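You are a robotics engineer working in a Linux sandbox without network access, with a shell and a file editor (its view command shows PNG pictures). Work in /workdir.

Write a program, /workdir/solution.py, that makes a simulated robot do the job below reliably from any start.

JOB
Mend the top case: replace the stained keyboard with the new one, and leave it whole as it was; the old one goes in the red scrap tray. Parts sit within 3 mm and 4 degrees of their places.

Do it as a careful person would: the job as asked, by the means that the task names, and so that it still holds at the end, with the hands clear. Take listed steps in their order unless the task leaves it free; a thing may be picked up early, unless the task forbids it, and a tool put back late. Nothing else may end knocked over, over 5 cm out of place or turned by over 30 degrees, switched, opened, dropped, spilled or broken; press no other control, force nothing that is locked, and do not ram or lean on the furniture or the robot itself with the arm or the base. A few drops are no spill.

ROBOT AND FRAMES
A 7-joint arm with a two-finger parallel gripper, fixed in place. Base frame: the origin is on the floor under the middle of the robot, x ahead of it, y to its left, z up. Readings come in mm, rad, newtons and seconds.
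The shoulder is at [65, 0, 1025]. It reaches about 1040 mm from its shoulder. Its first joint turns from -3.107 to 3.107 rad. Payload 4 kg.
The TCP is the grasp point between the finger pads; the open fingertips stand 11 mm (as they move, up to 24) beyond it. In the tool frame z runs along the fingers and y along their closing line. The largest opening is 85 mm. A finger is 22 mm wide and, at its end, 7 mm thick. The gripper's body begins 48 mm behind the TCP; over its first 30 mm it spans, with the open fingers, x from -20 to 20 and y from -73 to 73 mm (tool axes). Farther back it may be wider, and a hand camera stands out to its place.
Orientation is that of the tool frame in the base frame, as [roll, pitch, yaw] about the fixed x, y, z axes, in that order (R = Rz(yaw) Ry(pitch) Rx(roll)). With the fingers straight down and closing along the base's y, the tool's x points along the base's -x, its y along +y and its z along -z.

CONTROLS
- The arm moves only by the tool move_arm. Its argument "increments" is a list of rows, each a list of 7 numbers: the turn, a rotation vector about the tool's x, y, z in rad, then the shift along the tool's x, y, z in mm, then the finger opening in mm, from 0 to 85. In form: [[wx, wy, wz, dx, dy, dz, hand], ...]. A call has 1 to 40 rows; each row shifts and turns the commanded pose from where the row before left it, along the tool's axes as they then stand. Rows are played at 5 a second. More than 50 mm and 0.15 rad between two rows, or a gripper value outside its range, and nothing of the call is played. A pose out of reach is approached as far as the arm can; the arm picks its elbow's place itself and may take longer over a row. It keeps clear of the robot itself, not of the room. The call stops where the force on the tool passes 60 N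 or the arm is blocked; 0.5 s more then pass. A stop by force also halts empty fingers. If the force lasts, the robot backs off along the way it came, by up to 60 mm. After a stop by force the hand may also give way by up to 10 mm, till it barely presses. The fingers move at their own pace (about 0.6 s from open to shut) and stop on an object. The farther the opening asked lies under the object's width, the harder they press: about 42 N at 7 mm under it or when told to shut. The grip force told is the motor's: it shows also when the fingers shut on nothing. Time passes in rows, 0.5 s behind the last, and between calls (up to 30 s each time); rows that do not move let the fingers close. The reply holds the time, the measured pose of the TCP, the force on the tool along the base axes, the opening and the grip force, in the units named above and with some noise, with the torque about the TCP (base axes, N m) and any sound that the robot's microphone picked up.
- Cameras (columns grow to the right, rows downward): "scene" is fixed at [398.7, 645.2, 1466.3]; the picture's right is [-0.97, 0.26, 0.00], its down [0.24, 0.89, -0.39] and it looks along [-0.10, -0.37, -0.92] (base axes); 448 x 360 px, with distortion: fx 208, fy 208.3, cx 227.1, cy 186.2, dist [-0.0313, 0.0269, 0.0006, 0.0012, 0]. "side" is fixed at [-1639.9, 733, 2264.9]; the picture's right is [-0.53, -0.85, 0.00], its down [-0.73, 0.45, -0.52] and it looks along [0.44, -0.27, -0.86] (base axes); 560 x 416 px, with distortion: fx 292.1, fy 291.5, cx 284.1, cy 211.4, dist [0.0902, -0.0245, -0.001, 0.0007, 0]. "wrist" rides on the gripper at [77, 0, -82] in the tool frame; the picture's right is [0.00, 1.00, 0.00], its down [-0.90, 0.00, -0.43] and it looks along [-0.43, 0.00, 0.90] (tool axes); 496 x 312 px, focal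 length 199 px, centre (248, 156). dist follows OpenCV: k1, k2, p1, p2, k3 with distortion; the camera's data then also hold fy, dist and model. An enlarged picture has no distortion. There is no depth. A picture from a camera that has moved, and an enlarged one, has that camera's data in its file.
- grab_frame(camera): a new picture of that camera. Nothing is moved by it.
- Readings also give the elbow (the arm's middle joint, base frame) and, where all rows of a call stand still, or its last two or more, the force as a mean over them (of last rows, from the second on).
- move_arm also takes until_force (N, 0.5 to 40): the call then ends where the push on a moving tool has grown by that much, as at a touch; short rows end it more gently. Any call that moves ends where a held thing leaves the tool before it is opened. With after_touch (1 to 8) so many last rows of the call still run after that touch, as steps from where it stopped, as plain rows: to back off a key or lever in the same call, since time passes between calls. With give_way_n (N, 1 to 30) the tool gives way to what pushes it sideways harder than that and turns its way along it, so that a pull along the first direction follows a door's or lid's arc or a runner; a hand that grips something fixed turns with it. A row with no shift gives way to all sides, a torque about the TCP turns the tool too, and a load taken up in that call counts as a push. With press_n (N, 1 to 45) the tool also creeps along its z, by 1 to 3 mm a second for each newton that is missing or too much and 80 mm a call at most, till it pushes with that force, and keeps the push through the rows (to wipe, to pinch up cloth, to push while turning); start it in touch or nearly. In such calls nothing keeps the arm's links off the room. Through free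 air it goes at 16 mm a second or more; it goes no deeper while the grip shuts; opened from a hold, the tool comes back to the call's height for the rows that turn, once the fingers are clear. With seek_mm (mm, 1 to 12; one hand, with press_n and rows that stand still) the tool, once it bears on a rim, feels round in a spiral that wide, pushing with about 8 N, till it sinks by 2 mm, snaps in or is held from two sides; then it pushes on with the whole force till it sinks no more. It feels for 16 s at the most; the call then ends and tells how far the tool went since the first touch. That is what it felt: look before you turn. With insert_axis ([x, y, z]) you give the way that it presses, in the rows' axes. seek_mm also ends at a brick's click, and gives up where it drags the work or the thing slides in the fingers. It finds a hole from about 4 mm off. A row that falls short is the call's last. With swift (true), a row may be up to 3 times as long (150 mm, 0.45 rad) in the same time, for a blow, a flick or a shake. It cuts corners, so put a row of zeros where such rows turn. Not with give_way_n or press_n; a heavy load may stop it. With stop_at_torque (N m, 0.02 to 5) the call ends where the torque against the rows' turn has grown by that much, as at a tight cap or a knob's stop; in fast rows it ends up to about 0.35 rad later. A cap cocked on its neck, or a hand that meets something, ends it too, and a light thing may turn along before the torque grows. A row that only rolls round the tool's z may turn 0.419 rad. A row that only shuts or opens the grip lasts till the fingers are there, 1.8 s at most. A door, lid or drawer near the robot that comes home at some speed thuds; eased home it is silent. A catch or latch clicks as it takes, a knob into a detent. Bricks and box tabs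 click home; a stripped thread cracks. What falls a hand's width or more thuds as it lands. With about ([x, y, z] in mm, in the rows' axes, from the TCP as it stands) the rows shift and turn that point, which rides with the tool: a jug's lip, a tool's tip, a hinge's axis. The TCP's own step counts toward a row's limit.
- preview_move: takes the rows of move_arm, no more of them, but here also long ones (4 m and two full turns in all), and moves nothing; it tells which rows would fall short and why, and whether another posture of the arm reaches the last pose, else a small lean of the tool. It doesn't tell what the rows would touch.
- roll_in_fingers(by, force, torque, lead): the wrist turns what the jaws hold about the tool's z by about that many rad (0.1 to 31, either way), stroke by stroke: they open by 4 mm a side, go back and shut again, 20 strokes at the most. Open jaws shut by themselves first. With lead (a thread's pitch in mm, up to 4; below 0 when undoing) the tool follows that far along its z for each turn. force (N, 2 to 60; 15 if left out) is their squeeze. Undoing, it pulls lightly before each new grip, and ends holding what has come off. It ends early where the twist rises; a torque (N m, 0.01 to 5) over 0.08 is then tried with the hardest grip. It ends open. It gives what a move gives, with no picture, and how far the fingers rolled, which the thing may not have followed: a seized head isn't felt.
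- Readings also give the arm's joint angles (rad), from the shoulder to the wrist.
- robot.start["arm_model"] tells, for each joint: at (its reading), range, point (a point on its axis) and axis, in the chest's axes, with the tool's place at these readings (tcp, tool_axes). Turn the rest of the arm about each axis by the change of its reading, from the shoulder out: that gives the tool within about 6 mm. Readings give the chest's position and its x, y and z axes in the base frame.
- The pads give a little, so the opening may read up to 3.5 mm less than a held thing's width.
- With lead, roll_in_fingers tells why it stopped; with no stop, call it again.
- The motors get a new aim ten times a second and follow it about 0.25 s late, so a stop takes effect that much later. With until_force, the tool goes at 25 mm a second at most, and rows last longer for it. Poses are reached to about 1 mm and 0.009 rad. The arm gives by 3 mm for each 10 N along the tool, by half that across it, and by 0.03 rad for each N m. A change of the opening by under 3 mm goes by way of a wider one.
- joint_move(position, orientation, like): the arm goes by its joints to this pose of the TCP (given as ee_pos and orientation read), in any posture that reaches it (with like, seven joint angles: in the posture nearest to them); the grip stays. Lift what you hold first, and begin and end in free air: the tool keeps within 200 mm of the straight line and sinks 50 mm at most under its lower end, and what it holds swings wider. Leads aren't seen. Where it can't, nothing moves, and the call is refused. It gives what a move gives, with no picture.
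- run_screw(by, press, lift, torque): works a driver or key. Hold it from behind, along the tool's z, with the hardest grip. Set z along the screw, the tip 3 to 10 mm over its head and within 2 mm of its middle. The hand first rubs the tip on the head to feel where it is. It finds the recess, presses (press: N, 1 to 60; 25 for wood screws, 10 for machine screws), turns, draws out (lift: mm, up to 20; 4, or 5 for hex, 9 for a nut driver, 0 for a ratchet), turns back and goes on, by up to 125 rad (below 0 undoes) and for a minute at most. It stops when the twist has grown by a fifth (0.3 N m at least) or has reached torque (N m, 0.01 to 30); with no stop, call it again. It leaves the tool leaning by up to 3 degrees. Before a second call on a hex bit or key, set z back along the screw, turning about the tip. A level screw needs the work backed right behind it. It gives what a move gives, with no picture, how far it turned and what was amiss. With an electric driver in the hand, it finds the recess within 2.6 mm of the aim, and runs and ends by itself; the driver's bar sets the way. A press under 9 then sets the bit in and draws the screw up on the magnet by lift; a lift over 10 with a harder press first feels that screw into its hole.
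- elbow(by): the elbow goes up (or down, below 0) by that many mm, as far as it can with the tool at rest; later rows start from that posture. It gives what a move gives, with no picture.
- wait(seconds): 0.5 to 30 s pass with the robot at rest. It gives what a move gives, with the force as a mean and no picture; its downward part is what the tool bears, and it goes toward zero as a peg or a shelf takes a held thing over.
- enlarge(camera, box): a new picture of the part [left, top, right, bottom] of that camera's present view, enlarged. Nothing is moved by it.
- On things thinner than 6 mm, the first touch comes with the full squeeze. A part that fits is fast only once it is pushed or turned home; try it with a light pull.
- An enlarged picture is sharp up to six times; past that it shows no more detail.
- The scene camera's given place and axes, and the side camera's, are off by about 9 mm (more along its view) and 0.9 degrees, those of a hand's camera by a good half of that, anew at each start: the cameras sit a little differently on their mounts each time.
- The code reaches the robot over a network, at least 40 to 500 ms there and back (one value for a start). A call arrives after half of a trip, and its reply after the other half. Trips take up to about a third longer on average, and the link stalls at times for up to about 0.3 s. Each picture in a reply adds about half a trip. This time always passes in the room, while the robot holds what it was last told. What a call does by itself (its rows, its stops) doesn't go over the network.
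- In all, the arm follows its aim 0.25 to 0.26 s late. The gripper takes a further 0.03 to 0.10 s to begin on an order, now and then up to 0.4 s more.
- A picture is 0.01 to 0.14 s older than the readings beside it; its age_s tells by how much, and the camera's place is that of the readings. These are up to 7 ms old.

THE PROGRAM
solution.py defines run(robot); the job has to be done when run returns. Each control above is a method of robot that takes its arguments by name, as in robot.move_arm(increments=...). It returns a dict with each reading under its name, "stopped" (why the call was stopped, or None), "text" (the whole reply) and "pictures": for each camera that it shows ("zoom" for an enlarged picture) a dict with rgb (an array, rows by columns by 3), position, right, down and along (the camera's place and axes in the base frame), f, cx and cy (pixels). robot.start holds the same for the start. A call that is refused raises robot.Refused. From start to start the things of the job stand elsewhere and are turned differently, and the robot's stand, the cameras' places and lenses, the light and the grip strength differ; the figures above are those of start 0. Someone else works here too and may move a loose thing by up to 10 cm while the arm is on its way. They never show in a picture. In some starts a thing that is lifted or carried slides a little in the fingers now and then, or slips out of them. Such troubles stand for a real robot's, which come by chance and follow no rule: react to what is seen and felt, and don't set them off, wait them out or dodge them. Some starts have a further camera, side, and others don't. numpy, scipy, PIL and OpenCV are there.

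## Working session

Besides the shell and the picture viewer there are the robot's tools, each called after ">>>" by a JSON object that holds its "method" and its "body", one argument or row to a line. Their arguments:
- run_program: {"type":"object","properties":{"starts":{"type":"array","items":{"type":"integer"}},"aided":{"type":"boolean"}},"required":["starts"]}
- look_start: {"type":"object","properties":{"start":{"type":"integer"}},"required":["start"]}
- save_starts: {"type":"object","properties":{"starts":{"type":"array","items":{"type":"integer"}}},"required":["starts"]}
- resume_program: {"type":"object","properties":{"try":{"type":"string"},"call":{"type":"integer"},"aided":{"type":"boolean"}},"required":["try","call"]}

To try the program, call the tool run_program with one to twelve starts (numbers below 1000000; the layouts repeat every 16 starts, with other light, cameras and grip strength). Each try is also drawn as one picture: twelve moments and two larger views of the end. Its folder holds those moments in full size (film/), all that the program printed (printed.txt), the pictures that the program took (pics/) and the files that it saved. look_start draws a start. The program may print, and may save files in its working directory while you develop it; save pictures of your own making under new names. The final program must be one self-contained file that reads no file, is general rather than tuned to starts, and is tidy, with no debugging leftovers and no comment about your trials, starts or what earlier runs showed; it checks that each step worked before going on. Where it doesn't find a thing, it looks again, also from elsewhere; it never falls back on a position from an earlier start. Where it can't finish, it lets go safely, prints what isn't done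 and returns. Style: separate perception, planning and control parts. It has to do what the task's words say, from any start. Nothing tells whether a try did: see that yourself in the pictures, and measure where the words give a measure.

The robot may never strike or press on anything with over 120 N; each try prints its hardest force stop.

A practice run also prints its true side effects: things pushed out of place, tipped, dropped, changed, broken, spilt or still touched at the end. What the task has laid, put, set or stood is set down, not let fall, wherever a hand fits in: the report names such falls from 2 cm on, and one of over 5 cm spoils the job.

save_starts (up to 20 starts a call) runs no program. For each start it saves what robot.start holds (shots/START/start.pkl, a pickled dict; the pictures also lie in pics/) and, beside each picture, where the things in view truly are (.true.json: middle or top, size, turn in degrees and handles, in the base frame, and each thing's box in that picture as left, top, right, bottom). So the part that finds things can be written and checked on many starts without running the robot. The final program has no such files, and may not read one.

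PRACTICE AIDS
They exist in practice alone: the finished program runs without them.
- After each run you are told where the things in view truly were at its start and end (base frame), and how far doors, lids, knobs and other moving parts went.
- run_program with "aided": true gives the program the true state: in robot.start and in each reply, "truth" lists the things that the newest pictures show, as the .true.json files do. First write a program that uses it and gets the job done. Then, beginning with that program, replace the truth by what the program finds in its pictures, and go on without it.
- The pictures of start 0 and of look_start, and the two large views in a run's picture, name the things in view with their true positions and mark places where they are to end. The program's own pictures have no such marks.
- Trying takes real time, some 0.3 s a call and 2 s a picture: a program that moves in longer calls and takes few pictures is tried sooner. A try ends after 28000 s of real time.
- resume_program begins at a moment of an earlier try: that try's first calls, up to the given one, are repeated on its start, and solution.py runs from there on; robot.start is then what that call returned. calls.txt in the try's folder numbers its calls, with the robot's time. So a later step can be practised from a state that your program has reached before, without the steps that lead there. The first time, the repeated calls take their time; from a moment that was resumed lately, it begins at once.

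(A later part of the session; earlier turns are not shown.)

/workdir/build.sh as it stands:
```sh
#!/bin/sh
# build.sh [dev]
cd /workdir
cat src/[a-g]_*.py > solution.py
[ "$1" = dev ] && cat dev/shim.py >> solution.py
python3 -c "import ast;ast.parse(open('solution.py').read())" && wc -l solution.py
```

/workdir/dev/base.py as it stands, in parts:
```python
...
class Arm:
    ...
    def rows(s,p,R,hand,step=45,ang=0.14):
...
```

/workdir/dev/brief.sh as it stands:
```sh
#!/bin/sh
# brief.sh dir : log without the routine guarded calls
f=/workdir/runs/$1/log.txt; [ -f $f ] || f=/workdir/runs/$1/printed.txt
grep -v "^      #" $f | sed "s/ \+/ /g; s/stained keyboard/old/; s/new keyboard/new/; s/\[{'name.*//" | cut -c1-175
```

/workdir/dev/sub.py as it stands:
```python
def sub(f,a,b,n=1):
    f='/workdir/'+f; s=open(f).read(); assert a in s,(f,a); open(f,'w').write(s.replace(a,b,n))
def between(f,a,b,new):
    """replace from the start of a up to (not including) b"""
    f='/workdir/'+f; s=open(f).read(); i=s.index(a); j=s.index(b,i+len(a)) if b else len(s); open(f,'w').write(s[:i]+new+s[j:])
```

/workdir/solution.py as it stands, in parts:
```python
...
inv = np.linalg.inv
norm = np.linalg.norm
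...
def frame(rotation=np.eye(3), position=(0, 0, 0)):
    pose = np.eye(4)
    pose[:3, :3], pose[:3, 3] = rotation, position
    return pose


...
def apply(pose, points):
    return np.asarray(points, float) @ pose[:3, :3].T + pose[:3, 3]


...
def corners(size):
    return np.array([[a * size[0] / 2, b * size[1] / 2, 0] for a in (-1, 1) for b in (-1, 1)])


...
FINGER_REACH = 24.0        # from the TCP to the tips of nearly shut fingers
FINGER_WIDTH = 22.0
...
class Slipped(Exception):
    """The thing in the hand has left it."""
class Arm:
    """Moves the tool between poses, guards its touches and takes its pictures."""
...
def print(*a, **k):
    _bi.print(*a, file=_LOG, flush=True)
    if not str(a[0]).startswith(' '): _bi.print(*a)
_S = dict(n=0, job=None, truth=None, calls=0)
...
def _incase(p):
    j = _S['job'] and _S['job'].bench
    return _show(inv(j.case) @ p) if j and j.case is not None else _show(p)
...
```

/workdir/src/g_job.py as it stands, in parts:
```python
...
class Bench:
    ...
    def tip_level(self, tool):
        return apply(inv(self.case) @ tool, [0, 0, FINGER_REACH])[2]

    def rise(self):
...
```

```bash
cd /workdir; dev/brief.sh 020_start14 | grep -v " cap " | head -70; echo; dev/brief.sh 020_start15 | head -120
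```

```text
 holder 0.42 [465.9 362.1 750. ] y134.00 rp[0. 0.]
 holder 0.49 [459.9 386.1 750. ] y134.00 rp[0. 0.]
 holder 0.49 [468.24 377.47 750. ] y134.00 rp[0. 0.]
 cal [483.84 400.45 749.28] y-44.93 rp[0. 0.] sup 0.96 corr [ 5.26 -0.41 -1.53] [-4.86 3.37 2.77] | true-est xy [ 0.2 -0.5] yaw -0.1 tilt 0 z [758.0, 770.0]
 cal [483.86 400.56 749.7 ] y-44.87 rp[0. 0.] sup 0.84 corr [ 5.14 -0.2 -2.42] [-5.06 3.44 2.88] | true-est xy [ 0.1 -0.6] yaw -0.1 tilt 0 z [758.0, 770.0]
 grasp (array([ 0., -0., -1.]), array([1., 0., 0.]), '[ 104. -123. 4.5] y180.00 rp[0. 0.]')
 v31 pick bracket True [-153. 0. 10.9] y90.00 rp[0. 0.]
 v32 gauge bracket None sup 0.96 handle [-0.41 -0.89 25.52] x [1000. -1. 1.] y [ -1. -1000. 0.] | true-est xy [ 0.5 -0.7] yaw -0.3 tilt 0 z [781.0, 792.0]
 v33 gauge bracket None sup 1.00 handle [-0.43 -0.93 25.54] x [1000. -1. 1.] y [ -1. -1000. 0.] | true-est xy [ 0.3 -0.4] yaw -0.3 tilt 0 z [782.0, 793.0]
 v34 gauge bracket None sup 0.89 handle [-0.51 -0.93 25.56] x [1000. -2. 2.] y [ -2. -1000. 0.] | true-est xy [0.6 1.3] yaw 0.0 tilt 0 z [781.0, 793.0]
 lower bracket -0.65 [ 0.38 0.34 -0.65] y-0.17 rp[ 0.08 -0. ]
 v35 recognise 0.98 [ 102. -122.19 3.39] y179.92 rp[2.3 0.78]
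 located bracket [ 102. -122.19 3.39] y179.92 rp[2.3 0.78] | true-est xy [ 1.1 -1. ] yaw -0.1 tilt 0 z [753.0, 764.0]
 grasp (array([ 0., -0., -1.]), array([1., 0., 0.]), '[ 0. -224. -8.5] y0.00 rp[0. 0.]')
 v36 plain True [ 0. -211. -8.5] y0.00 rp[0. 0.]
 grasp (array([ 0., -0., -1.]), array([1., 0., 0.]), '[ 0. -224. -8.5] y0.00 rp[0. 0.]')
 v36 pick plate True [0. 0. 9.8] y0.00 rp[0. 0.]
 v37 gauge plate None sup 1.00 handle [-0.49 -0.46 25.44] x [1000. -2. -1.] y [ -2. -1000. 1.] | true-est xy [-0.6 -1.2] yaw -0.2 tilt 0 z [782.0, 794.0]
 v38 gauge plate None sup 1.00 handle [-0.52 -0.52 25.38] x [1000. -4. -3.] y [ -4. -1000. 2.] | true-est xy [-0.5 -0.4] yaw -0.2 tilt 0 z [781.0, 792.0]
 v39 gauge plate None sup 1.00 handle [-0.58 -0.47 25.35] x [1000. -6. -1.] y [ -6. -1000. 2.] | true-est xy [0.1 0.1] yaw -0.3 tilt 0 z [781.0, 793.0]
 lower plate -0.55 [ 0.32 0.44 -0.55] y0.21 rp[-0.22 0.1 ]
 v40 recognise 0.91 [ -1.23 -224. -10.95] y-0.15 rp[-3.41 -0.59]
 located plate [ -1.23 -224. -10.95] y-0.15 rp[-3.41 -0.59] | true-est xy [ 1. -0.7] yaw 0.0 tilt 0 z [740.0, 751.0]
 v42 recognise 1.00 [-287.27 -71.27 -5.03] y84.75 rp[ 0.09 -0.19]
 v43 recognise 1.00 [-287.29 -70.88 -4.95] y84.75 rp[ 0.07 -0.19]
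 located new [-287.29 -70.88 -4.95] y84.75 rp[ 0.07 -0.19] | true-est xy [ 0.8 -1. ] yaw 0.1 tilt 0 z [740.0, 761.0]
 v44 tray ('1.00', '[332.53 -79.63 13.84] y89.25 rp[-0. -0.01]') 
 v45 tray ('1.00', '[332.45 -79.55 13.58] y89.32 rp[0. 0.]') 
 grasp (array([ 0., 0., -1.]), array([-1., 0., 0.]), '[332.45 -79.55 -1.02] y-90.68 rp[-0. -0.]')
 v45 pick old True [0. 0. 8.3] y0.00 rp[0. 0.]
 v46 gauge old None sup 1.00 handle [-1.35 -0.34 25.51] x [-1000. 0. 1.] y [ 0. 1000. 0.] | true-est xy [0.2 0.4] yaw -0.2 tilt 0 z [780.0, 802.0]
 v47 gauge old None sup 1.00 handle [-1.34 -0.37 25.51] x [-1000. 1. 1.] y [ 1. 1000. 0.] | true-est xy [0.7 0.6] yaw -0.3 tilt 0 z [779.0, 803.0]
 v48 gauge old None sup 1.00 handle [-1.33 -0.37 25.52] x [-1000. 1. 2.] y [ 1. 1000. 0.] | true-est xy [0.9 0.6] yaw -0.3 tilt 0 z [780.0, 804.0]
The old has slipped out of the fingers.
 v49 tray ('1.00', '[332.69 -79.76 13.8 ] y89.28 rp[0. 0.01]') 
 v50 recognise 1.00 [106.12 -39.14 19.26] y-45.53 rp[ 2.11 -2.99]
 v51 recognise 1.00 [105.88 -39.1 19.28] y-45.54 rp[ 2.1 -3.01]
 located old [105.88 -39.1 19.28] y-45.54 rp[ 2.1 -3.01] | true-est xy [-0.3 -0.1] yaw -0.6 tilt 4 z [754.0, 796.0]
 grasp (array([ 0., 0., -1.]), array([-1., 0., 0.]), '[332.69 -79.76 -0.8 ] y-90.72 rp[-0. -0.01]')
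 v52 pick old True [106.25 -39.77 19.26] y-45.51 rp[ 2.12 -2.99]
 v53 gauge old None sup 1.00 handle [-0.97 -0.24 25.49] x [-1000. 1. -0.] y [ 1. 1000. -1.] | true-est xy [-0.1 0.3] yaw 0.1 tilt 4 z [771.0, 813.0]
 v54 gauge old None sup 1.00 handle [-0.97 -0.27 25.48] x [-1000. 1. -1.] y [ 1. 1000. -2.] | true-est xy [ 0.2 -0.6] yaw -0.6 tilt 0 z [781.0, 804.0]
 v55 gauge old None sup 1.00 handle [-0.98 -0.29 25.47] x [-1000. 2. -1.] y [ 2. 1000. -2.] | true-est xy [-0.3 -0. ] yaw -0.4 tilt 1 z [778.0, 804.0]
 v56 gauge old None sup 1.00 handle [-0.99 -0.28 25.47] x [-1000. 2. -1.] y [ 2. 1000. -3.] | true-est xy [0.7 0.2] yaw -0.5 tilt 0 z [780.0, 804.0]
 lower old -0.13 [-0.59 0.76 -0.13] y0.12 rp[0.36 0.06]
 v57 tray ('1.00', '[332.35 -79.59 13.57] y89.29 rp[0. 0.]') 
 v58 recognise 1.00 [333.54 -78.75 -1.02] y-90.63 rp[-0.08 -0.03]
 located old [333.54 -78.75 -1.02] y-90.63 rp[-0.08 -0.03] | true-est xy [-0.7 -0.4] yaw -0.5 tilt 0 z [744.0, 765.0]
 v60 recognise 1.00 [-287.34 -71.01 -5.16] y84.75 rp[-0.02 -0.19]
 located new [-287.34 -71.01 -5.16] y84.75 rp[-0.02 -0.19] | true-est xy [ 0.9 -0.9] yaw 0.1 tilt 0 z [740.0, 761.0]
 grasp (array([ 0., -0., -1.]), array([1., 0., 0.]), '[0. 0. 8.4] y0.00 rp[0. 0.]')
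 v61 pick new True [-287.73 -71.19 -4.6 ] y84.75 rp[ 0.01 -0.2 ]
 v62 gauge new None sup 1.00 handle [-0.1 -0.9 25.54] x [1000. -1. 1.] y [ -1. -1000. 0.] | true-est xy [ 0.9 -0.5] yaw -0.1 tilt 0 z [780.0, 801.0]
 v63 gauge new None sup 1.00 handle [-0.11 -0.94 25.56] x [1000. -1. 2.] y [ -1. -1000. 0.] | true-est xy [ 0.7 -0.7] yaw -0.1 tilt 0 z [781.0, 802.0]
 v64 gauge new None sup 1.00 handle [-0.12 -0.95 25.58] x [1000. -2. 3.] y [ -2. -1000. 0.] | true-est xy [ 0.6 -0.7] yaw 0.3 tilt 0 z [781.0, 803.0]
 v65 gauge new None sup 1.00 handle [-0.13 -0.93 25.6 ] x [1000. -2. 3.] y [ -2. -1000. 1.] | true-est xy [-0.6 -0.8] yaw -0.2 tilt 0 z [780.0, 803.0]
 v66 gauge new None sup 1.00 handle [-0.14 -0.93 25.61] x [1000. -2. 3.] y [ -2. -1000. 1.] | true-est xy [-1.3 -0.3] yaw -0.2 tilt 0 z [781.0, 803.0]
 lower new 0.25 [-0.01 0.1 0.25] y0.08 rp[0.15 0.19]
 v67 recognise 1.00 [-0.76 -0.51 8. ] y0.07 rp[-0.02 -0.03]
 located new [-0.76 -0.51 8. ] y0.07 rp[-0.02 -0.03] | true-est xy [ 0. -0.7] yaw -0.2 tilt 0 z [753.0, 774.0]
 seated new True
 v69 recognise 0.96 [ -1.57 -224.08 -9.09] y0.03 rp[-0.05 -0.61]
 located plate [ -1.57 -224.08 -9.09] y0.03 rp[-0.05 -0.61] | true-est xy [ 1.3 -0.9] yaw -0.2 tilt 0 z [740.0, 751.0]
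 grasp (array([ 0., -0., -1.]), array([1., 0., 0.]), '[0. 0. 9.9] y0.00 rp[0. 0.]')
 v70 pick plate True [ 0.41 -223.87 -8.69] y-0.08 rp[-0.03 -0.58]
 v71 gauge plate None sup 1.00 handle [ 0.06 -0.44 25.49] x [1000. -3. 20.] y [ -3. -1000. -1.] | true-est xy [-0.2 -0.5] yaw -0.2 tilt 0 z [782.0, 793.0]
 v72 gauge plate None sup 1.00 handle [ 0.04 -0.45 25.5 ] x [1000. -3. 20.] y [ -3. -1000. -0.] | true-est xy [-0.1 -0.4] yaw -0.2 tilt 0 z [779.0, 793.0]
 v73 gauge plate None sup 1.00 handle [ 0.15 -0.46 25.5 ] x [1000. -3. 19.] y [ -3. -1000. 0.] | true-est xy [-0.1 -0.1] yaw -0.2 tilt 0 z [781.0, 795.0]
 lower plate -0.08 [ 0.39 0.84 -0.08] y0.15 rp[-0.04 0.15]
 v74 recognise 0.88 [-0.37 0.21 10.1 ] y-0.06 rp[-0.04 0.27]

 holder 0.42 [355.9 487.1 750. ] y134.00 rp[0. 0.]
 holder 0.34 [361.9 493.1 750. ] y134.00 rp[0. 0.]
 holder 0.45 [355.75 478.62 750. ] y134.00 rp[0. 0.]
 cal [377.58 505.85 747.69] y-44.93 rp[0. 0.] sup 0.96 corr [13.88 -0.14 -4.73] [-3.71 -1.32 5.87] | true-est xy [0.4 0.1] yaw -0.1 tilt 0 z [758.0, 770.0]
 cal [377.64 505.88 749.9 ] y-44.95 rp[0. 0.] sup 0.88 corr [13.49 0.47 -4.44] [-3.8 -1.3 3.8] | true-est xy [0.4 0.1] yaw -0.0 tilt 0 z [758.0, 770.0]
 v20 cap near right cap True 0.92 [163.88 -44.5 15.9 ] y90.00 rp[0. 0.] | true-est xy [0.8 0.4] yaw -0.0 tilt 0 z [760.0, 771.0]
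 v21 cap near right cap True 1.00 [106.93 -81.73 8.6 ] y90.00 rp[0. 0.] | true-est xy [ 0.4 -0.5] yaw -0.0 tilt 0 z [753.0, 764.0]
 v23 cap far right cap True 1.00 [164.37 43.72 15.9 ] y90.00 rp[0. 0.] | true-est xy [0.1 0.3] yaw -0.0 tilt 0 z [760.0, 771.0]
 v24 cap far right cap True 1.00 [144.3 -81.33 8.6 ] y90.00 rp[0. 0.] | true-est xy [ 0.7 -0.4] yaw -0.0 tilt 0 z [753.0, 764.0]
 v26 cap far left cap True 1.00 [-164.02 43.95 17.5 ] y90.00 rp[0. 0.] | true-est xy [0.4 0.1] yaw -0.0 tilt 0 z [762.0, 773.0]
 v27 cap far left cap True 1.00 [-145.39 -83.2 8.6 ] y90.00 rp[0. 0.] | true-est xy [0. 0.3] yaw -0.0 tilt 0 z [753.0, 764.0]
 v29 cap near left cap True 0.92 [-163.89 -43.99 17.5 ] y90.00 rp[0. 0.] | true-est xy [0.4 0.5] yaw -0.0 tilt 0 z [762.0, 773.0]
 v30 cap near left cap True 1.00 [-110.21 -82.41 8.6 ] y90.00 rp[0. 0.] | true-est xy [ 0.6 -0.4] yaw -0.0 tilt 0 z [753.0, 764.0]
 grasp (array([ 0., -0., -1.]), array([1., 0., 0.]), '[ 104. -123. 4.5] y180.00 rp[0. 0.]')
 v31 pick bracket True [-153. 0. 10.6] y90.00 rp[0. 0.]
 v32 gauge bracket None sup 1.00 handle [-1.03 -0.5 25.48] x [1000. 0. -1.] y [ 0. -1000. -0.] | true-est xy [1.1 0.2] yaw 0.1 tilt 0 z [781.0, 793.0]
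 v33 gauge bracket None sup 1.00 handle [-1.02 -0.52 25.45] x [1000. 0. -1.] y [ 0. -1000. -0.] | true-est xy [ 0.5 -0. ] yaw 0.1 tilt 0 z [781.0, 793.0]
 v34 gauge bracket None sup 0.81 handle [-1.58 -0.58 25.43] x [1000. 1. -2.] y [ 1. -1000. -0.] | true-est xy [-1. 0.8] yaw -0.0 tilt 0 z [781.0, 793.0]
 lower bracket -1.25 [ 0.35 -0.52 -1.25] y0.10 rp[-0.07 -0.22]
 v35 recognise 0.86 [ 101.63 -123.27 4.64] y179.87 rp[-1.13 0.88]
 located bracket [ 101.63 -123.27 4.64] y179.87 rp[-1.13 0.88] | true-est xy [0.5 0.2] yaw 0.1 tilt 0 z [753.0, 764.0]
 grasp (array([ 0., 0., -1.]), array([-1., 0., 0.]), '[ 0. -224. -8.5] y-0.00 rp[0. 0.]')
 v36 plain True [ 0. -211. -8.5] y-0.00 rp[0. 0.]
 grasp (array([ 0., 0., -1.]), array([-1., 0., 0.]), '[ 0. -224. -8.5] y-0.00 rp[0. 0.]')
 v36 pick plate True [0. 0. 9.4] y-0.00 rp[0. 0.]
 v37 gauge plate None sup 0.89 handle [-0.96 -0.52 25.45] x [-1000. -3. 2.] y [ -3. 1000. 0.] | true-est xy [-0. 0.9] yaw -0.2 tilt 0 z [782.0, 793.0]
 v38 gauge plate None sup 0.97 handle [-1.05 -0.51 25.4 ] x [-1000. -6. 5.] y [ -6. 1000. 1.] | true-est xy [-0. 1.2] yaw -0.1 tilt 0 z [781.0, 792.0]
 v39 gauge plate None sup 0.82 handle [-1.02 -0.48 25.37] x [-1000. -6. 6.] y [ -6. 1000. -0.] | true-est xy [0. 0.5] yaw -0.1 tilt 0 z [781.0, 793.0]
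 lower plate -0.53 [ 0.21 0.77 -0.53] y0.02 rp[-0.08 0.12]
 v40 recognise 0.88 [ -2.12 -222.81 -8.82] y0.53 rp[ 0.13 -0.71]
 located plate [ -2.12 -222.81 -8.82] y0.53 rp[ 0.13 -0.71] | true-est xy [ 1.3 -0.7] yaw -0.6 tilt 0 z [740.0, 751.0]
 v42 recognise 1.00 [-331.85 87.35 -4.8 ] y-89.93 rp[-0.02 -0.01]
 v43 recognise 1.00 [-331.48 87.58 -4.68] y-89.95 rp[0.07 0.04]
 located new [-331.48 87.58 -4.68] y-89.95 rp[0.07 0.04] | true-est xy [ 0.1 -0.1] yaw -0.1 tilt 0 z [740.0, 761.0]
 v44 tray ('1.00', '[347.46 -62.08 13.29] y-109.56 rp[0.01 0.01]') 
 v45 tray ('1.00', '[347.23 -62.71 13.73] y-109.62 rp[ 0. -0.]') 
 grasp (array([ 0., 0., -1.]), array([-1., 0., 0.]), '[347.23 -62.71 -0.87] y-109.62 rp[ 0. -0.]')
 v45 pick old True [0. 0. 8.] y-0.00 rp[0. 0.]
 v46 gauge old None sup 1.00 handle [-0.76 -0.34 25.45] x [-1000. 1. 3.] y [ 1. 1000. -2.] | true-est xy [0.5 0.4] yaw 0.1 tilt 0 z [781.0, 802.0]
 v47 gauge old None sup 1.00 handle [-0.73 -0.38 25.42] x [-1000. 2. 6.] y [ 2. 1000. -3.] | true-est xy [0.4 0.9] yaw 0.0 tilt 0 z [780.0, 802.0]
 v48 gauge old None sup 1.00 handle [-0.71 -0.41 25.39] x [-1000. 2. 7.] y [ 2. 1000. -4.] | true-est xy [-0.5 1. ] yaw -0.3 tilt 0 z [780.0, 802.0]
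 v49 gauge old None sup 1.00 handle [-0.72 -0.43 25.39] x [-1000. 2. 7.] y [ 2. 1000. -4.] | true-est xy [ 1. -0.2] yaw 0.3 tilt 0 z [781.0, 803.0]
 v50 gauge old None sup 1.00 handle [-0.73 -0.41 25.39] x [-1000. 1. 7.] y [ 1. 1000. -5.] | true-est xy [ 0.6 -0.1] yaw -0.2 tilt 1 z [779.0, 803.0]
 lower old 0.15 [-0.9 0.48 0.15] y-0.26 rp[0.17 0.13]
 v51 tray ('1.00', '[347.29 -62.75 13.8 ] y-109.61 rp[ 0. -0.]') 
 v52 recognise 1.00 [348.18 -61.71 -0.94] y-109.97 rp[-0.01 -0.09]
 located old [348.18 -61.71 -0.94] y-109.97 rp[-0.01 -0.09] | true-est xy [ 0.5 -0.2] yaw -0.1 tilt 0 z [744.0, 765.0]
 v54 recognise 1.00 [-331.67 87.4 -5.19] y-89.91 rp[-0.01 -0.01]
 located new [-331.67 87.4 -5.19] y-89.91 rp[-0.01 -0.01] | true-est xy [ 0.3 -0.1] yaw -0.1 tilt 0 z [740.0, 761.0]
 grasp (array([-0.43, 0. , -0.9 ]), array([-0.9 , 0. , 0.43]), '[0. 0. 8.4] y-0.00 rp[0. 0.]')
 v55 pick new True [-331.72 87.39 -4.99] y-89.87 rp[-0.01 0.04]
 v56 gauge new None sup 1.00 handle [-2.69 -0.14 29.62] x [-902. -2. -432.] y [ -1. 1000. -1.] | true-est xy [0.1 0.4] yaw -0.3 tilt 0 z [781.0, 803.0]
 v57 gauge new None sup 1.00 handle [-2.71 -0.2 29.57] x [-902. -3. -431.] y [ -2. 1000. -2.] | true-est xy [0.1 0.6] yaw -0.3 tilt 0 z [781.0, 803.0]
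 v58 gauge new None sup 1.00 handle [-2.71 -0.22 29.54] x [-902. -3. -431.] y [ -2. 1000. -3.] | true-est xy [ 0.1 -0.1] yaw -0.2 tilt 1 z [782.0, 806.0]
 v59 gauge new None sup 1.00 handle [-2.7 -0.25 29.52] x [-902. -3. -431.] y [ -2. 1000. -3.] | true-est xy [ 0.3 -0.3] yaw -0.1 tilt 1 z [779.0, 804.0]
 v60 gauge new None sup 1.00 handle [-2.73 -0.27 29.5 ] x [-902. -4. -432.] y [ -3. 1000. -3.] | true-est xy [-0.1 0.9] yaw 0.3 tilt 1 z [780.0, 805.0]
 v61 gauge new None sup 1.00 handle [-2.7 -0.29 29.5 ] x [-902. -4. -432.] y [ -3. 1000. -4.] | true-est xy [-0. 1.] yaw -0.2 tilt 0 z [781.0, 804.0]
 lower new -0.46 [-0.14 -0.17 -0.46] y0.10 rp[0.08 0.4 ]
 seated new False
 v62 recognise 1.00 [-0.79 0.04 8.21] y0.08 rp[ 0.02 -0.02]
 located new [-0.79 0.04 8.21] y0.08 rp[ 0.02 -0.02] | true-est xy [-0.1 -0.5] yaw -0.1 tilt 0 z [753.0, 774.0]
 grasp (array([ 0., 0., -1.]), array([-1., 0., 0.]), '[0. 0. 8.4] y-0.00 rp[0. 0.]')
 v63 pick new True [-0.07 -0.39 8.01] y0.06 rp[ 0.02 -0. ]
 v64 gauge new None sup 1.00 handle [ 0.01 -0.21 25.45] x [-1000. 1. 3.] y [ 1. 1000. -2.] | true-est xy [-0.3 0.7] yaw 0.1 tilt 0 z [781.0, 803.0]
 v65 gauge new None sup 1.00 handle [ 0.05 -0.3 25.39] x [-1000. 2. 7.] y [ 2. 1000. -4.] | true-est xy [-0.4 0.3] yaw 0.0 tilt 0 z [782.0, 803.0]
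 lower new -0.61 [-0.03 0.25 -0.61] y-0.08 rp[0.22 0.11]
 v66 recognise 1.00 [-0.71 -0.04 7.84] y-0.12 rp[ 0.07 -0.01]
 located new [-0.71 -0.04 7.84] y-0.12 rp[ 0.07 -0.01] | true-est xy [-0.1 -0.4] yaw 0.1 tilt 0 z [753.0, 774.0]
 seated new True
 v68 recognise 0.89 [ -2.2 -223.03 -9.05] y0.59 rp[ 0.15 -0.92]
 located plate [ -2.2 -223.03 -9.05] y0.59 rp[ 0.15 -0.92] | true-est xy [ 1.5 -0.6] yaw -0.6 tilt 0 z [740.0, 751.0]
 grasp (array([ 0., 0., -1.]), array([-1., 0., 0.]), '[0. 0. 9.9] y-0.00 rp[0. 0.]')
 v69 pick plate True [ -0.6 -222.96 -8.96] y0.69 rp[ 0.16 -0.87]
 v70 gauge plate None sup 0.82 handle [-0.21 -0.31 25.42] x [-1000. -0. 3.] y [ -0. 1000. 0.] | true-est xy [ 0.2 -0.3] yaw 0.2 tilt 0 z [782.0, 793.0]
 v71 gauge plate None sup 0.79 handle [-0.21 -0.31 25.36] x [-1000. -1. 6.] y [ -1. 1000. -0.] | true-est xy [0.2 0.4] yaw 0.3 tilt 1 z [779.0, 795.0]
 v72 gauge plate None sup 0.97 handle [-0.05 -0.33 25.33] x [-1000. -0. 9.] y [ -0. 1000. -0.] | true-est xy [0.4 0.4] yaw 0.2 tilt 0 z [779.0, 792.0]
 lower plate -0.11 [-0.15 0.11 -0.11] y-0.20 rp[-0.02 -0.23]
 v73 recognise 0.86 [-0.59 0.74 10.41] y0.13 rp[ 0.59 -0.23]
 located plate [-0.59 0.74 10.41] y0.13 rp[ 0.59 -0.23] | true-est xy [ 0.2 -0.8] yaw -0.2 tilt 0 z [758.0, 770.0]
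 seated plate True
 v74 recognise 0.91 [ 101.44 -123.12 4.26] y179.97 rp[-2.53 2.11]
 located bracket [ 101.44 -123.12 4.26] y179.97 rp[-2.53 2.11] | true-est xy [ 0.6 -0.1] yaw -0.0 tilt 0 z [753.0, 764.0]
 grasp (array([ 0., -0., -1.]), array([1., 0., 0.]), '[-153. 0. 11.4] y90.00 rp[0. 0.]')
 v75 pick bracket True [ 102.9 -123.18 4.73] y-179.90 rp[-2.52 2.1 ]
 v76 gauge bracket None sup 0.78 handle [-1.39 -0.67 25.48] x [1000. -1. -1.] y [ -1. -1000. -0.] | true-est xy [-0.3 1.6] yaw -0.3 tilt 0 z [781.0, 792.0]
 v77 gauge bracket None sup 0.85 handle [-1.46 -0.73 25.45] x [1000. -1. -2.] y [ -1. -1000. -0.] | true-est xy [-0.6 1. ] yaw 0.1 tilt 3 z [777.0, 795.0]
 v78 gauge bracket None sup 0.96 handle [-0.7 -0.8 25.44] x [1000. -2. -2.] y [ -2. -1000. -0.] | true-est xy [ 0.6 -0.9] yaw 0.4 tilt 3 z [777.0, 793.0]
 lower bracket -0.57 [ 0.1 0.45 -0.57] y-0.54 rp[ 0.51 -0.24]
 v79 recognise 0.88 [-153.28 0.01 10.73] y89.67 rp[-1.67 -0.97]
 located bracket [-153.28 0.01 10.73] y89.67 rp[-1.67 -0.97] | true-est xy [ 0.8 -0.2] yaw -0.7 tilt 0 z [760.0, 771.0]
 seated bracket True
 v81 cap near left cap True 0.88 [-109.97 -82.18 8.6 ] y90.00 rp[0. 0.] | true-est xy [ 0.2 -0.4] yaw -0.0 tilt 0 z [753.0, 764.0]
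 v82 cap far left cap True 1.00 [-145.54 -83.3 8.6 ] y90.00 rp[0. 0.] | true-est xy [0.2 0.3] yaw -0.0 tilt 0 z [753.0, 764.0]
 v83 cap far right cap True 1.00 [144.27 -81.4 8.6 ] y90.00 rp[0. 0.] | true-est xy [ 0.8 -0.3] yaw -0.0 tilt 0 z [753.0, 764.0]
 v84 cap near right cap True 1.00 [107. -81.54 8.6 ] y90.00 rp[0. 0.] | true-est xy [ 0.2 -0.6] yaw -0.0 tilt 0 z [753.0, 764.0]
 v85 tray ('1.00', '[347.69 -62.59 14. ] y-109.58 rp[ 0. -0.01]') 
 v86 recognise 1.00 [348.11 -61.61 -0.89] y-109.96 rp[ 0.07 -0.07]
 located old [348.11 -61.61 -0.89] y-109.96 rp[ 0.07 -0.07] | true-est xy [ 0.5 -0.3] yaw -0.1 tilt 0 z [744.0, 765.0]
The keyboard is replaced.
END clock 696.6 calls 422 views 87 cpu 74 max q [1.74 1.33 1.14 2.29 0.87 1.39 1.71] min elbow 1123.4
```

```bash
cd /workdir; grep -B7 "seated new keyboard False" runs/020_start15/log.txt | cut -c1-200; grep -h "FELL SHORT\|FAILED\|NOT SHOWN\|False" runs/020_start*/log.txt | cut -c1-200; grep -h "seek_mm" runs/020_start*/log.txt runs/017_start*/log.txt | cut -c1-220
```

```text
  v61 gauge new keyboard None sup 1.00 handle [-2.7  -0.29 29.5 ] x [-902.   -4. -432.] y [  -3. 1000.   -4.] | true-est xy [-0.  1.] yaw -0.2 tilt 0 z [781.0, 804.0]
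      #232 t370 {'until_force': 4} tip [  0.69 -21.46  27.48] F [-0.4, -1.2, -1.3] w 11.9 q [ 0.3  1.2 -1.1  1.4  0.7  1.   1.1]  
      #234 t373 {'until_force': 4} tip [ -0.12 -21.88  14.03] F [-0.1, 0.1, 0.1] w 11.9 q [ 0.3  1.2 -1.1  1.4  0.7  1.   1.1] stopped in row 9: the force on the tool changed by as much a 
  lower new keyboard -0.46 [-0.14 -0.17 -0.46] y0.10 rp[0.08 0.4 ]
      #237 t377 {'until_force': 10} tip [ -0.06 -22.06  17.57] F [-0.6, -0.6, -0.6] w 24.0 q [ 0.3  1.2 -1.1  1.4  0.7  1.   1.1]  
      #238 t378 {'until_force': 3.0} tip [ -0.13 -21.27  13.27] F [0.1, 0.3, -0.1] w 24.0 q [ 0.3  1.2 -1.1  1.4  0.7  1.   1.1] stopped in row 6: the force on the tool changed by as much a 
      #239 t380 {'press_n': 3.0} tip [ -0.25 -21.04  13.16] F [0.96, -0.74, 2.79] w 24.3 q [ 0.3  1.2 -1.1  1.4  0.7  1.   1.1]  
  seated new keyboard False
  seated new keyboard False
      #259 t420 {'press_n': 8, 'seek_mm': 4} tip [ 0.35 24.69 10.91] F [-1.3, 0.4, 6.46] w 12.0 q [ 1.   1.   0.6  1.2 -0.5  1.1 -1.2] stopped in row 2: it sank and bears again, or is held from t 
      #325 t597 {'press_n': 8, 'seek_mm': 4} tip [ 0.84 23.27 10.4 ] F [-0.33, -0.22, 4.98] w 12.0 q [ 0.8  1.1 -0.2  0.9  0.2  1.1  1.4] stopped in row 2: it sank and bears again, or is held from t 
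      #337 t561 {'press_n': 8, 'seek_mm': 4} tip [-145.63    0.73   12.2 ] F [-0.29, 0.39, 7.29] w 12.2 q [ 1.1  1.1 -0.4  1.   0.4  1.1 -0.6]  
      #335 t520 {'press_n': 8, 'seek_mm': 4} tip [-145.36   -1.34   11.9 ] F [-0.65, -0.56, 7.44] w 12.0  
      #275 t479 {'press_n': 8, 'seek_mm': 4} tip [ 1.59 23.99 10.7 ] F [-0.58, 0.08, 6.82] w 12.4  
      #274 t431 {'press_n': 8, 'seek_mm': 4} tip [ 0.62 23.64 11.3 ] F [-1.43, 0.35, 4.94] w 12.0 stopped in row 2: it sank and bears again, or is held from t 
      #308 t499 {'press_n': 8, 'seek_mm': 4} tip [-145.63   -1.54   12.4 ] F [-0.34, -0.8, 7.54] w 11.9  
```

View /workdir/runs/020_start13/film.png

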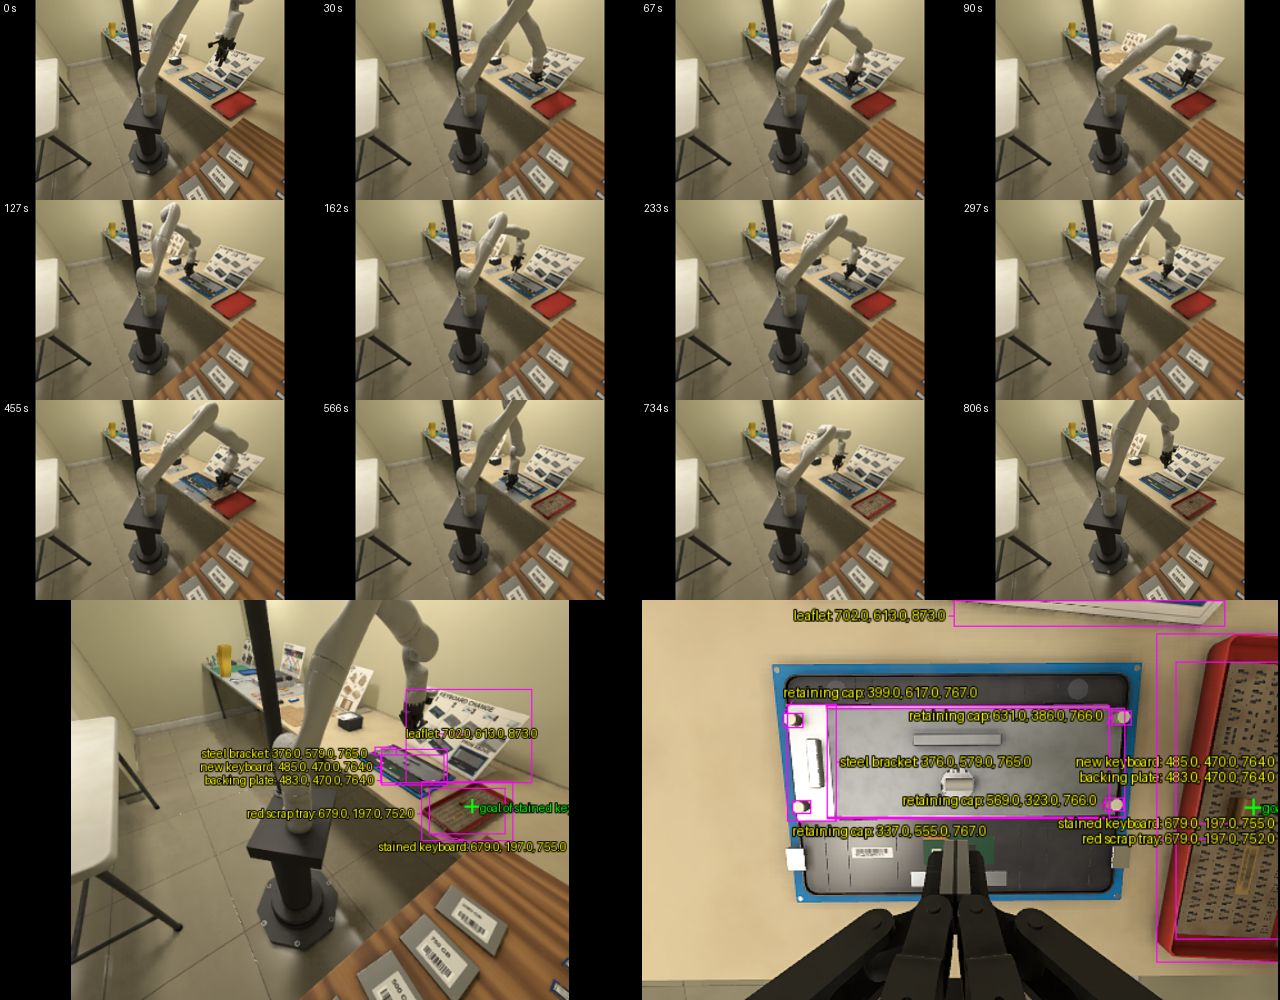

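```bash
cd /workdir; python3 - <<'EOF'
import sys; sys.path.insert(0, 'dev')
from sub import *
sub('src/g_job.py','''        return apply(inv(self.case) @ tool, [0, 0, FINGER_REACH])[2]
''','''        """Height of the fingertips' lowest corner in the case's frame."""
        tips = corners((FINGER_WIDTH, 0)) + [0, 0, FINGER_REACH]
        return apply(inv(self.case) @ tool, tips)[:, 2].min()
''')
EOF
cat > dev/x7.py <<'EOF'

# ---- dev only: lets go of the carried thing now and then, to test the recovery
_play = Arm.play
_F = dict(rng=None, left=4, last=-99)
def _faulty(self, rows, **guard):
    if _F['rng'] is None: _F['rng'] = np.random.default_rng(int(np.asarray(self.robot.start['pictures']['wrist']['rgb'], float).sum()))
    rng = _F['rng']
    long = sum(norm(r[3:5]) for r in rows) > 25
    import inspect
    callers = [f.function for f in inspect.stack(0)]
    p = P_CAP if 'bring' in callers else P_PART if 'carry' in callers else 0
    if self.holding and not guard and long and 'tip_over' not in callers and _F['left'] and _S['calls'] > _F['last'] + 45 and rng.random() < p:
        k = int(rng.integers(1, max(2, min(len(rows), 38) - 2)))
        rr = [[*map(float, r), 0.0 if i < k else 22.0] for i, r in enumerate(rows[:k + 2])]
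        self.reply = self.robot.move_arm(increments=rr)
        self.holding = False; _F['left'] -= 1; _F['last'] = _S['calls']
        print('INJECTED at', _incase(self.pose))
        raise Slipped('injected')
    return _play(self, rows, **guard)
Arm.play = _faulty
P_CAP, P_PART = 0.12, 0.25
EOF
./build.sh dev; cat dev/x7.py >> solution.py
```

```text
1632 solution.py
```

>>> {"method": "run_program", "body": {
  "starts": [32,33,34,35,36,47],
  "aided": true
}}

```text
start 32: the program ran to its end; ended at 730 s after 474 calls; force stops 0; side effects: none; picture: runs/021_start32/film.png
truly, at the start (base frame, mm): new keyboard middle [211.0, 672.0, 751.0], turned 46.0 degrees; backing plate middle [413.0, 470.0, 764.0], turned -45.0 degrees; steel bracket middle [305.0, 579.0, 765.0], turned -45.0 degrees; retaining cap middle [266.0, 555.0, 767.0], turned -45.0 degrees; retaining cap middle [329.0, 617.0, 767.0], turned -45.0 degrees; stained keyboard middle [413.0, 470.0, 764.0], turned -45.0 degrees; red scrap tray top [652.0, 277.0, 744.0], turned -42.0 degrees
truly, at the end (base frame, mm): new keyboard middle [414.0, 469.0, 764.0], turned -45.0 degrees; backing plate middle [414.0, 471.0, 764.0], turned -45.0 degrees; steel bracket middle [306.0, 579.0, 765.0], turned -45.0 degrees; retaining cap middle [266.0, 555.0, 767.0], turned -45.0 degrees; retaining cap middle [329.0, 617.0, 767.0], turned -45.0 degrees; retaining cap middle [498.0, 323.0, 766.0], turned -45.0 degrees; retaining cap middle [561.0, 386.0, 766.0], turned -45.0 degrees; stained keyboard middle [652.0, 277.0, 755.0], turned -133.0 degrees; red scrap tray top [652.0, 277.0, 744.0], turned -42.0 degrees; leaflet middle [596.0, 688.0, 873.0], turned -48.0 degrees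; red scrap tray middle [652.0, 277.0, 752.0], turned -42.0 degrees
truly, parts that move: brown mailer right inner wall turns from 90 (shut) to 0 (open) degrees: 0 at the start, 0 to 0 on the way, 0 at the end
INJECTED at [  -0.23 -122.42   59.82] y-179.61 rp[179.79   0.  ]
The plate has slipped out of the fingers.
INJECTED at [-261.65  -45.27   62.62] y91.58 rp[-179.79   -0.  ]
The new keyboard has slipped out of the fingers.
INJECTED at [151.73 -44.58  52.52] y89.92 rp[-179.91    0.  ]
The far right cap has slipped out of the fingers.
The keyboard is replaced.
END clock 730.3 calls 474 views 100 cpu 34 max q [1.63 1.17 1.26 2.34 0.76 1.42 1.79] min elbow 1187.8

start 33: the program ran to its end; ended at 673 s after 447 calls; force stops 0; side effects: none; picture: runs/021_start33/film.png
truly, at the start (base frame, mm): new keyboard middle [637.0, 397.0, 751.0], turned 173.0 degrees; backing plate middle [525.0, 90.0, 764.0], turned -90.0 degrees; steel bracket middle [525.0, 243.0, 765.0], turned -90.0 degrees; retaining cap middle [481.0, 254.0, 767.0], turned -90.0 degrees; retaining cap middle [569.0, 254.0, 767.0], turned -90.0 degrees; retaining cap middle [481.0, -74.0, 766.0], turned -90.0 degrees; retaining cap middle [569.0, -74.0, 766.0], turned -90.0 degrees; stained keyboard middle [525.0, 90.0, 764.0], turned -90.0 degrees; red scrap tray top [465.0, -233.0, 744.0], turned -92.0 degrees; address label middle [555.0, 610.0, 815.0], turned -90.0 degrees
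truly, at the end (base frame, mm): new keyboard middle [525.0, 90.0, 764.0], turned -90.0 degrees; backing plate middle [524.0, 89.0, 764.0], turned -90.0 degrees; steel bracket middle [525.0, 243.0, 765.0], turned -90.0 degrees; retaining cap middle [481.0, 254.0, 767.0], turned -90.0 degrees; retaining cap middle [569.0, 254.0, 767.0], turned -90.0 degrees; retaining cap middle [481.0, -74.0, 766.0], turned -93.0 degrees; retaining cap middle [569.0, -74.0, 766.0], turned -93.0 degrees; stained keyboard middle [464.0, -233.0, 755.0], turned 178.0 degrees; red scrap tray top [465.0, -233.0, 744.0], turned -92.0 degrees; leaflet middle [768.0, 44.0, 873.0], turned -88.0 degrees; red scrap tray middle [465.0, -233.0, 752.0], turned -92.0 degrees
truly, parts that move: brown mailer right inner wall turns from 90 (shut) to 0 (open) degrees: 0 at the start, 0 to 0 on the way, 0 at the end; brown mailer right lid wing turns from 90 (shut) to 0 (open) degrees: 0 at the start, 0 to 0 on the way, 0 at the end; brown mailer right back ear turns from 90 (shut) to 0 (open) degrees: 0 at the start, 0 to 0 on the way, 0 at the end; brown mailer right outer wall turns from 90 (shut) to 0 (open) degrees: 0 at the start, 0 to 0 on the way, 0 at the end; brown mailer right front ear turns from 90 (shut) to 0 (open) degrees: -0 at the start, -0 to -0 on the way, -0 at the end
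INJECTED at [  1.32 -22.43  61.02] y-179.78 rp[-179.91    0.  ]
The new keyboard has slipped out of the fingers.
The keyboard is replaced.
END clock 673.2 calls 447 views 104 cpu 28 max q [1.39 1.3  1.46 2.47 0.73 1.49 1.86] min elbow 1132.7

start 34: the program ran to its end; ended at 705 s after 461 calls; force stops 0; side effects: none; picture: runs/021_start34/film.png
truly, at the start (base frame, mm): new keyboard middle [192.0, 685.0, 751.0], turned -113.0 degrees; backing plate middle [449.0, 506.0, 764.0], turned -45.0 degrees; steel bracket middle [341.0, 614.0, 765.0], turned -45.0 degrees; retaining cap middle [302.0, 591.0, 767.0], turned -45.0 degrees; retaining cap middle [364.0, 653.0, 767.0], turned -45.0 degrees; retaining cap middle [534.0, 359.0, 766.0], turned -45.0 degrees; retaining cap middle [596.0, 421.0, 766.0], turned -45.0 degrees; stained keyboard middle [449.0, 506.0, 764.0], turned -45.0 degrees; red scrap tray top [624.0, 252.0, 744.0], turned -55.0 degrees; red scrap tray middle [624.0, 252.0, 752.0], turned -55.0 degrees
truly, at the end (base frame, mm): new keyboard middle [449.0, 506.0, 764.0], turned -45.0 degrees; backing plate middle [449.0, 505.0, 764.0], turned -45.0 degrees; steel bracket middle [341.0, 614.0, 765.0], turned -45.0 degrees; retaining cap middle [302.0, 591.0, 767.0], turned -45.0 degrees; retaining cap middle [364.0, 653.0, 767.0], turned -42.0 degrees; retaining cap middle [534.0, 359.0, 766.0], turned -45.0 degrees; retaining cap middle [596.0, 421.0, 766.0], turned -45.0 degrees; stained keyboard middle [625.0, 253.0, 755.0], turned -145.0 degrees; red scrap tray top [624.0, 252.0, 744.0], turned -55.0 degrees; leaflet middle [662.0, 699.0, 873.0], turned -49.0 degrees; red scrap tray middle [624.0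, 252.0, 752.0], turned -55.0 degrees
truly, parts that move: brown mailer right inner wall turns from 90 (shut) to 0 (open) degrees: 0 at the start, 0 to 0 on the way, 0 at the end; brown mailer right wall top turns from 90 (shut) to 0 (open) degrees: 0 at the start, 0 to 0 on the way, 0 at the end; brown mailer right outer wall turns from 90 (shut) to 0 (open) degrees: 0 at the start, 0 to 0 on the way, 0 at the end; brown mailer right back ear turns from 90 (shut) to 0 (open) degrees: 0 at the start, 0 to 0 on the way, 0 at the end; brown mailer right front ear turns from 90 (shut) to 0 (open) degrees: -0 at the start, -0 to -0 on the way, -0 at the end; brown mailer right lid wing turns from 90 (shut) to 0 (open) degrees: 0 at the start, 0 to 0 on the way, 0 at the end
INJECTED at [218.27 -44.33  61.7 ] y79.54 rp[-179.68    0.  ]
The stained keyboard has slipped out of the fingers.
INJECTED at [   0.84 -101.36   56.5 ] y-179.68 rp[-179.79    0.  ]
The plate has slipped out of the fingers.
The keyboard is replaced.
END clock 704.6 calls 461 views 92 cpu 32 max q [1.59 1.33 1.2  2.27 0.73 1.59 1.75] min elbow 1119.7

start 35: the program ran to its end; ended at 938 s after 569 calls; force stops 0; side effects: none; picture: runs/021_start35/film.png
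truly, at the start (base frame, mm): new keyboard middle [581.0, 305.0, 751.0], turned -9.0 degrees; backing plate middle [525.0, -10.0, 764.0], turned -90.0 degrees; steel bracket middle [525.0, 143.0, 765.0], turned -90.0 degrees; retaining cap middle [481.0, 154.0, 767.0], turned -90.0 degrees; retaining cap middle [569.0, 154.0, 767.0], turned -90.0 degrees; retaining cap middle [481.0, -174.0, 766.0], turned -90.0 degrees; retaining cap middle [569.0, -174.0, 766.0], turned -90.0 degrees; stained keyboard middle [525.0, -10.0, 764.0], turned -90.0 degrees; red scrap tray top [457.0, -316.0, 744.0], turned -94.0 degrees; address label middle [555.0, 510.0, 815.0], turned -90.0 degrees; label feeder middle [581.0, 510.0, 777.0], turned -90.0 degrees
truly, at the end (base frame, mm): new keyboard middle [525.0, -11.0, 764.0], turned -90.0 degrees; backing plate middle [525.0, -11.0, 764.0], turned -90.0 degrees; steel bracket middle [526.0, 143.0, 765.0], turned -90.0 degrees; retaining cap middle [481.0, 154.0, 767.0], turned 166.0 degrees; retaining cap middle [569.0, 154.0, 767.0], turned -105.0 degrees; retaining cap middle [481.0, -174.0, 766.0], turned -91.0 degrees; retaining cap middle [569.0, -174.0, 766.0], turned -90.0 degrees; stained keyboard middle [457.0, -315.0, 755.0], turned 176.0 degrees; red scrap tray top [457.0, -316.0, 744.0], turned -94.0 degrees; leaflet middle [793.0, -56.0, 873.0], turned -101.0 degrees; red scrap tray middle [457.0, -316.0, 752.0], turned -94.0 degrees
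truly, parts that move: brown mailer right inner wall turns from 90 (shut) to 0 (open) degrees: 0 at the start, 0 to 0 on the way, 0 at the end; brown mailer right wall top turns from 90 (shut) to 0 (open) degrees: 0 at the start, 0 to 0 on the way, 0 at the end; brown mailer right outer wall turns from 90 (shut) to 0 (open) degrees: 0 at the start, 0 to 0 on the way, 0 at the end; brown mailer right back ear turns from 90 (shut) to 0 (open) degrees: 0 at the start, 0 to 0 on the way, 0 at the end
INJECTED at [ 43.3 -89.6  58.1] y159.36 rp[179.91   0.  ]
The bracket has slipped out of the fingers.
INJECTED at [-158.53  -48.33   52.2 ] y90.04 rp[-179.91    0.  ]
The near left cap has slipped out of the fingers.
The keyboard is replaced.
END clock 937.8 calls 569 views 140 cpu 75 max q [1.17 0.98 1.54 2.5  0.95 1.16 2.18] min elbow 1255.1

start 36: the program ran to its end; ended at 862 s after 572 calls; force stops 0; side effects: none; picture: runs/021_start36/film.png
truly, at the start (base frame, mm): new keyboard middle [171.0, 660.0, 751.0], turned -118.0 degrees; backing plate middle [414.0, 470.0, 764.0], turned -45.0 degrees; steel bracket middle [305.0, 578.0, 765.0], turned -45.0 degrees; retaining cap middle [267.0, 555.0, 767.0], turned -45.0 degrees; retaining cap middle [329.0, 617.0, 767.0], turned -45.0 degrees; retaining cap middle [499.0, 323.0, 766.0], turned -45.0 degrees; retaining cap middle [561.0, 385.0, 766.0], turned -45.0 degrees; stained keyboard middle [414.0, 470.0, 764.0], turned -45.0 degrees; red scrap tray top [607.0, 206.0, 744.0], turned -50.0 degrees
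truly, at the end (base frame, mm): new keyboard middle [414.0, 471.0, 764.0], turned -45.0 degrees; backing plate middle [413.0, 471.0, 764.0], turned -45.0 degrees; steel bracket middle [306.0, 578.0, 765.0], turned -45.0 degrees; retaining cap middle [267.0, 555.0, 767.0], turned -45.0 degrees; retaining cap middle [329.0, 617.0, 767.0], turned 165.0 degrees; retaining cap middle [499.0, 323.0, 766.0], turned -45.0 degrees; retaining cap middle [561.0, 385.0, 766.0], turned -45.0 degrees; stained keyboard middle [607.0, 207.0, 755.0], turned -140.0 degrees; red scrap tray top [608.0, 206.0, 744.0], turned -50.0 degrees; leaflet middle [627.0, 636.0, 873.0], turned -41.0 degrees; red scrap tray middle [608.0, 206.0, 752.0], turned -50.0 degrees
truly, parts that move: brown mailer right inner wall turns from 90 (shut) to 0 (open) degrees: 0 at the start, 0 to 0 on the way, 0 at the end; brown mailer right wall top turns from 90 (shut) to 0 (open) degrees: 0 at the start, 0 to 0 on the way, 0 at the end; brown mailer right outer wall turns from 90 (shut) to 0 (open) degrees: 0 at the start, 0 to 0 on the way, 0 at the end; brown mailer right back ear turns from 90 (shut) to 0 (open) degrees: 0 at the start, 0 to 0 on the way, 0 at the end; brown mailer right lid wing turns from 90 (shut) to 0 (open) degrees: 0 at the start, 0 to 0 on the way, 0 at the end
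INJECTED at [-157.81   14.23   51.14] y89.98 rp[-179.79   -0.  ]
The far left cap has slipped out of the fingers.
INJECTED at [ -0.94 -20.83  60.34] y-179.55 rp[179.98   0.  ]
The new keyboard has slipped out of the fingers.
The keyboard is replaced.
END clock 862.3 calls 572 views 143 cpu 51 max q [1.98 1.26 1.28 2.31 1.16 1.49 1.88] min elbow 1148.7

start 47: the program ran to its end; ended at 920 s after 446 calls; force stops 0; side effects: none; picture: runs/021_start47/film.png
truly, at the start (base frame, mm): new keyboard middle [205.0, 802.0, 751.0], turned -135.0 degrees; backing plate middle [378.0, 506.0, 764.0], turned -45.0 degrees; steel bracket middle [270.0, 614.0, 765.0], turned -45.0 degrees; retaining cap middle [231.0, 591.0, 767.0], turned -45.0 degrees; retaining cap middle [463.0, 359.0, 766.0], turned -45.0 degrees; stained keyboard middle [378.0, 506.0, 764.0], turned -45.0 degrees; red scrap tray top [580.0, 216.0, 744.0], turned -65.0 degrees
truly, at the end (base frame, mm): new keyboard middle [378.0, 506.0, 764.0], turned -45.0 degrees; backing plate middle [378.0, 506.0, 764.0], turned -45.0 degrees; steel bracket middle [270.0, 614.0, 765.0], turned -45.0 degrees; retaining cap middle [231.0, 591.0, 767.0], turned -43.0 degrees; retaining cap middle [293.0, 653.0, 767.0], turned -43.0 degrees; retaining cap middle [463.0, 359.0, 766.0], turned -45.0 degrees; retaining cap middle [525.0, 421.0, 766.0], turned -45.0 degrees; stained keyboard middle [581.0, 216.0, 755.0], turned -155.0 degrees; red scrap tray top [580.0, 216.0, 744.0], turned -65.0 degrees; leaflet middle [554.0, 713.0, 873.0], turned -48.0 degrees; red scrap tray middle [580.0, 216.0, 752.0], turned -65.0 degrees
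truly, parts that move: brown mailer right inner wall turns from 90 (shut) to 0 (open) degrees: 0 at the start, 0 to 0 on the way, 0 at the end; brown mailer right wall top turns from 90 (shut) to 0 (open) degrees: 0 at the start, 0 to 0 on the way, 0 at the end; brown mailer right lid wing turns from 90 (shut) to 0 (open) degrees: 0 at the start, 0 to 0 on the way, 0 at the end; brown mailer right back ear turns from 90 (shut) to 0 (open) degrees: 0 at the start, 0 to 0 on the way, 0 at the end; brown mailer right outer wall turns from 90 (shut) to 0 (open) degrees: 0 at the start, 0 to 0 on the way, 0 at the end; brown mailer right front ear turns from 90 (shut) to 0 (open) degrees: -0 at the start, -0 to -0 on the way, -0 at the end
INJECTED at [-226.41  -61.58   65.72] y89.99 rp[168.09  -0.42]
The new keyboard has slipped out of the fingers.
The keyboard is replaced.
END clock 919.2 calls 446 views 107 cpu 32 max q [2.07 1.44 1.3  2.29 0.85 1.58 1.76] min elbow 1078.1
```

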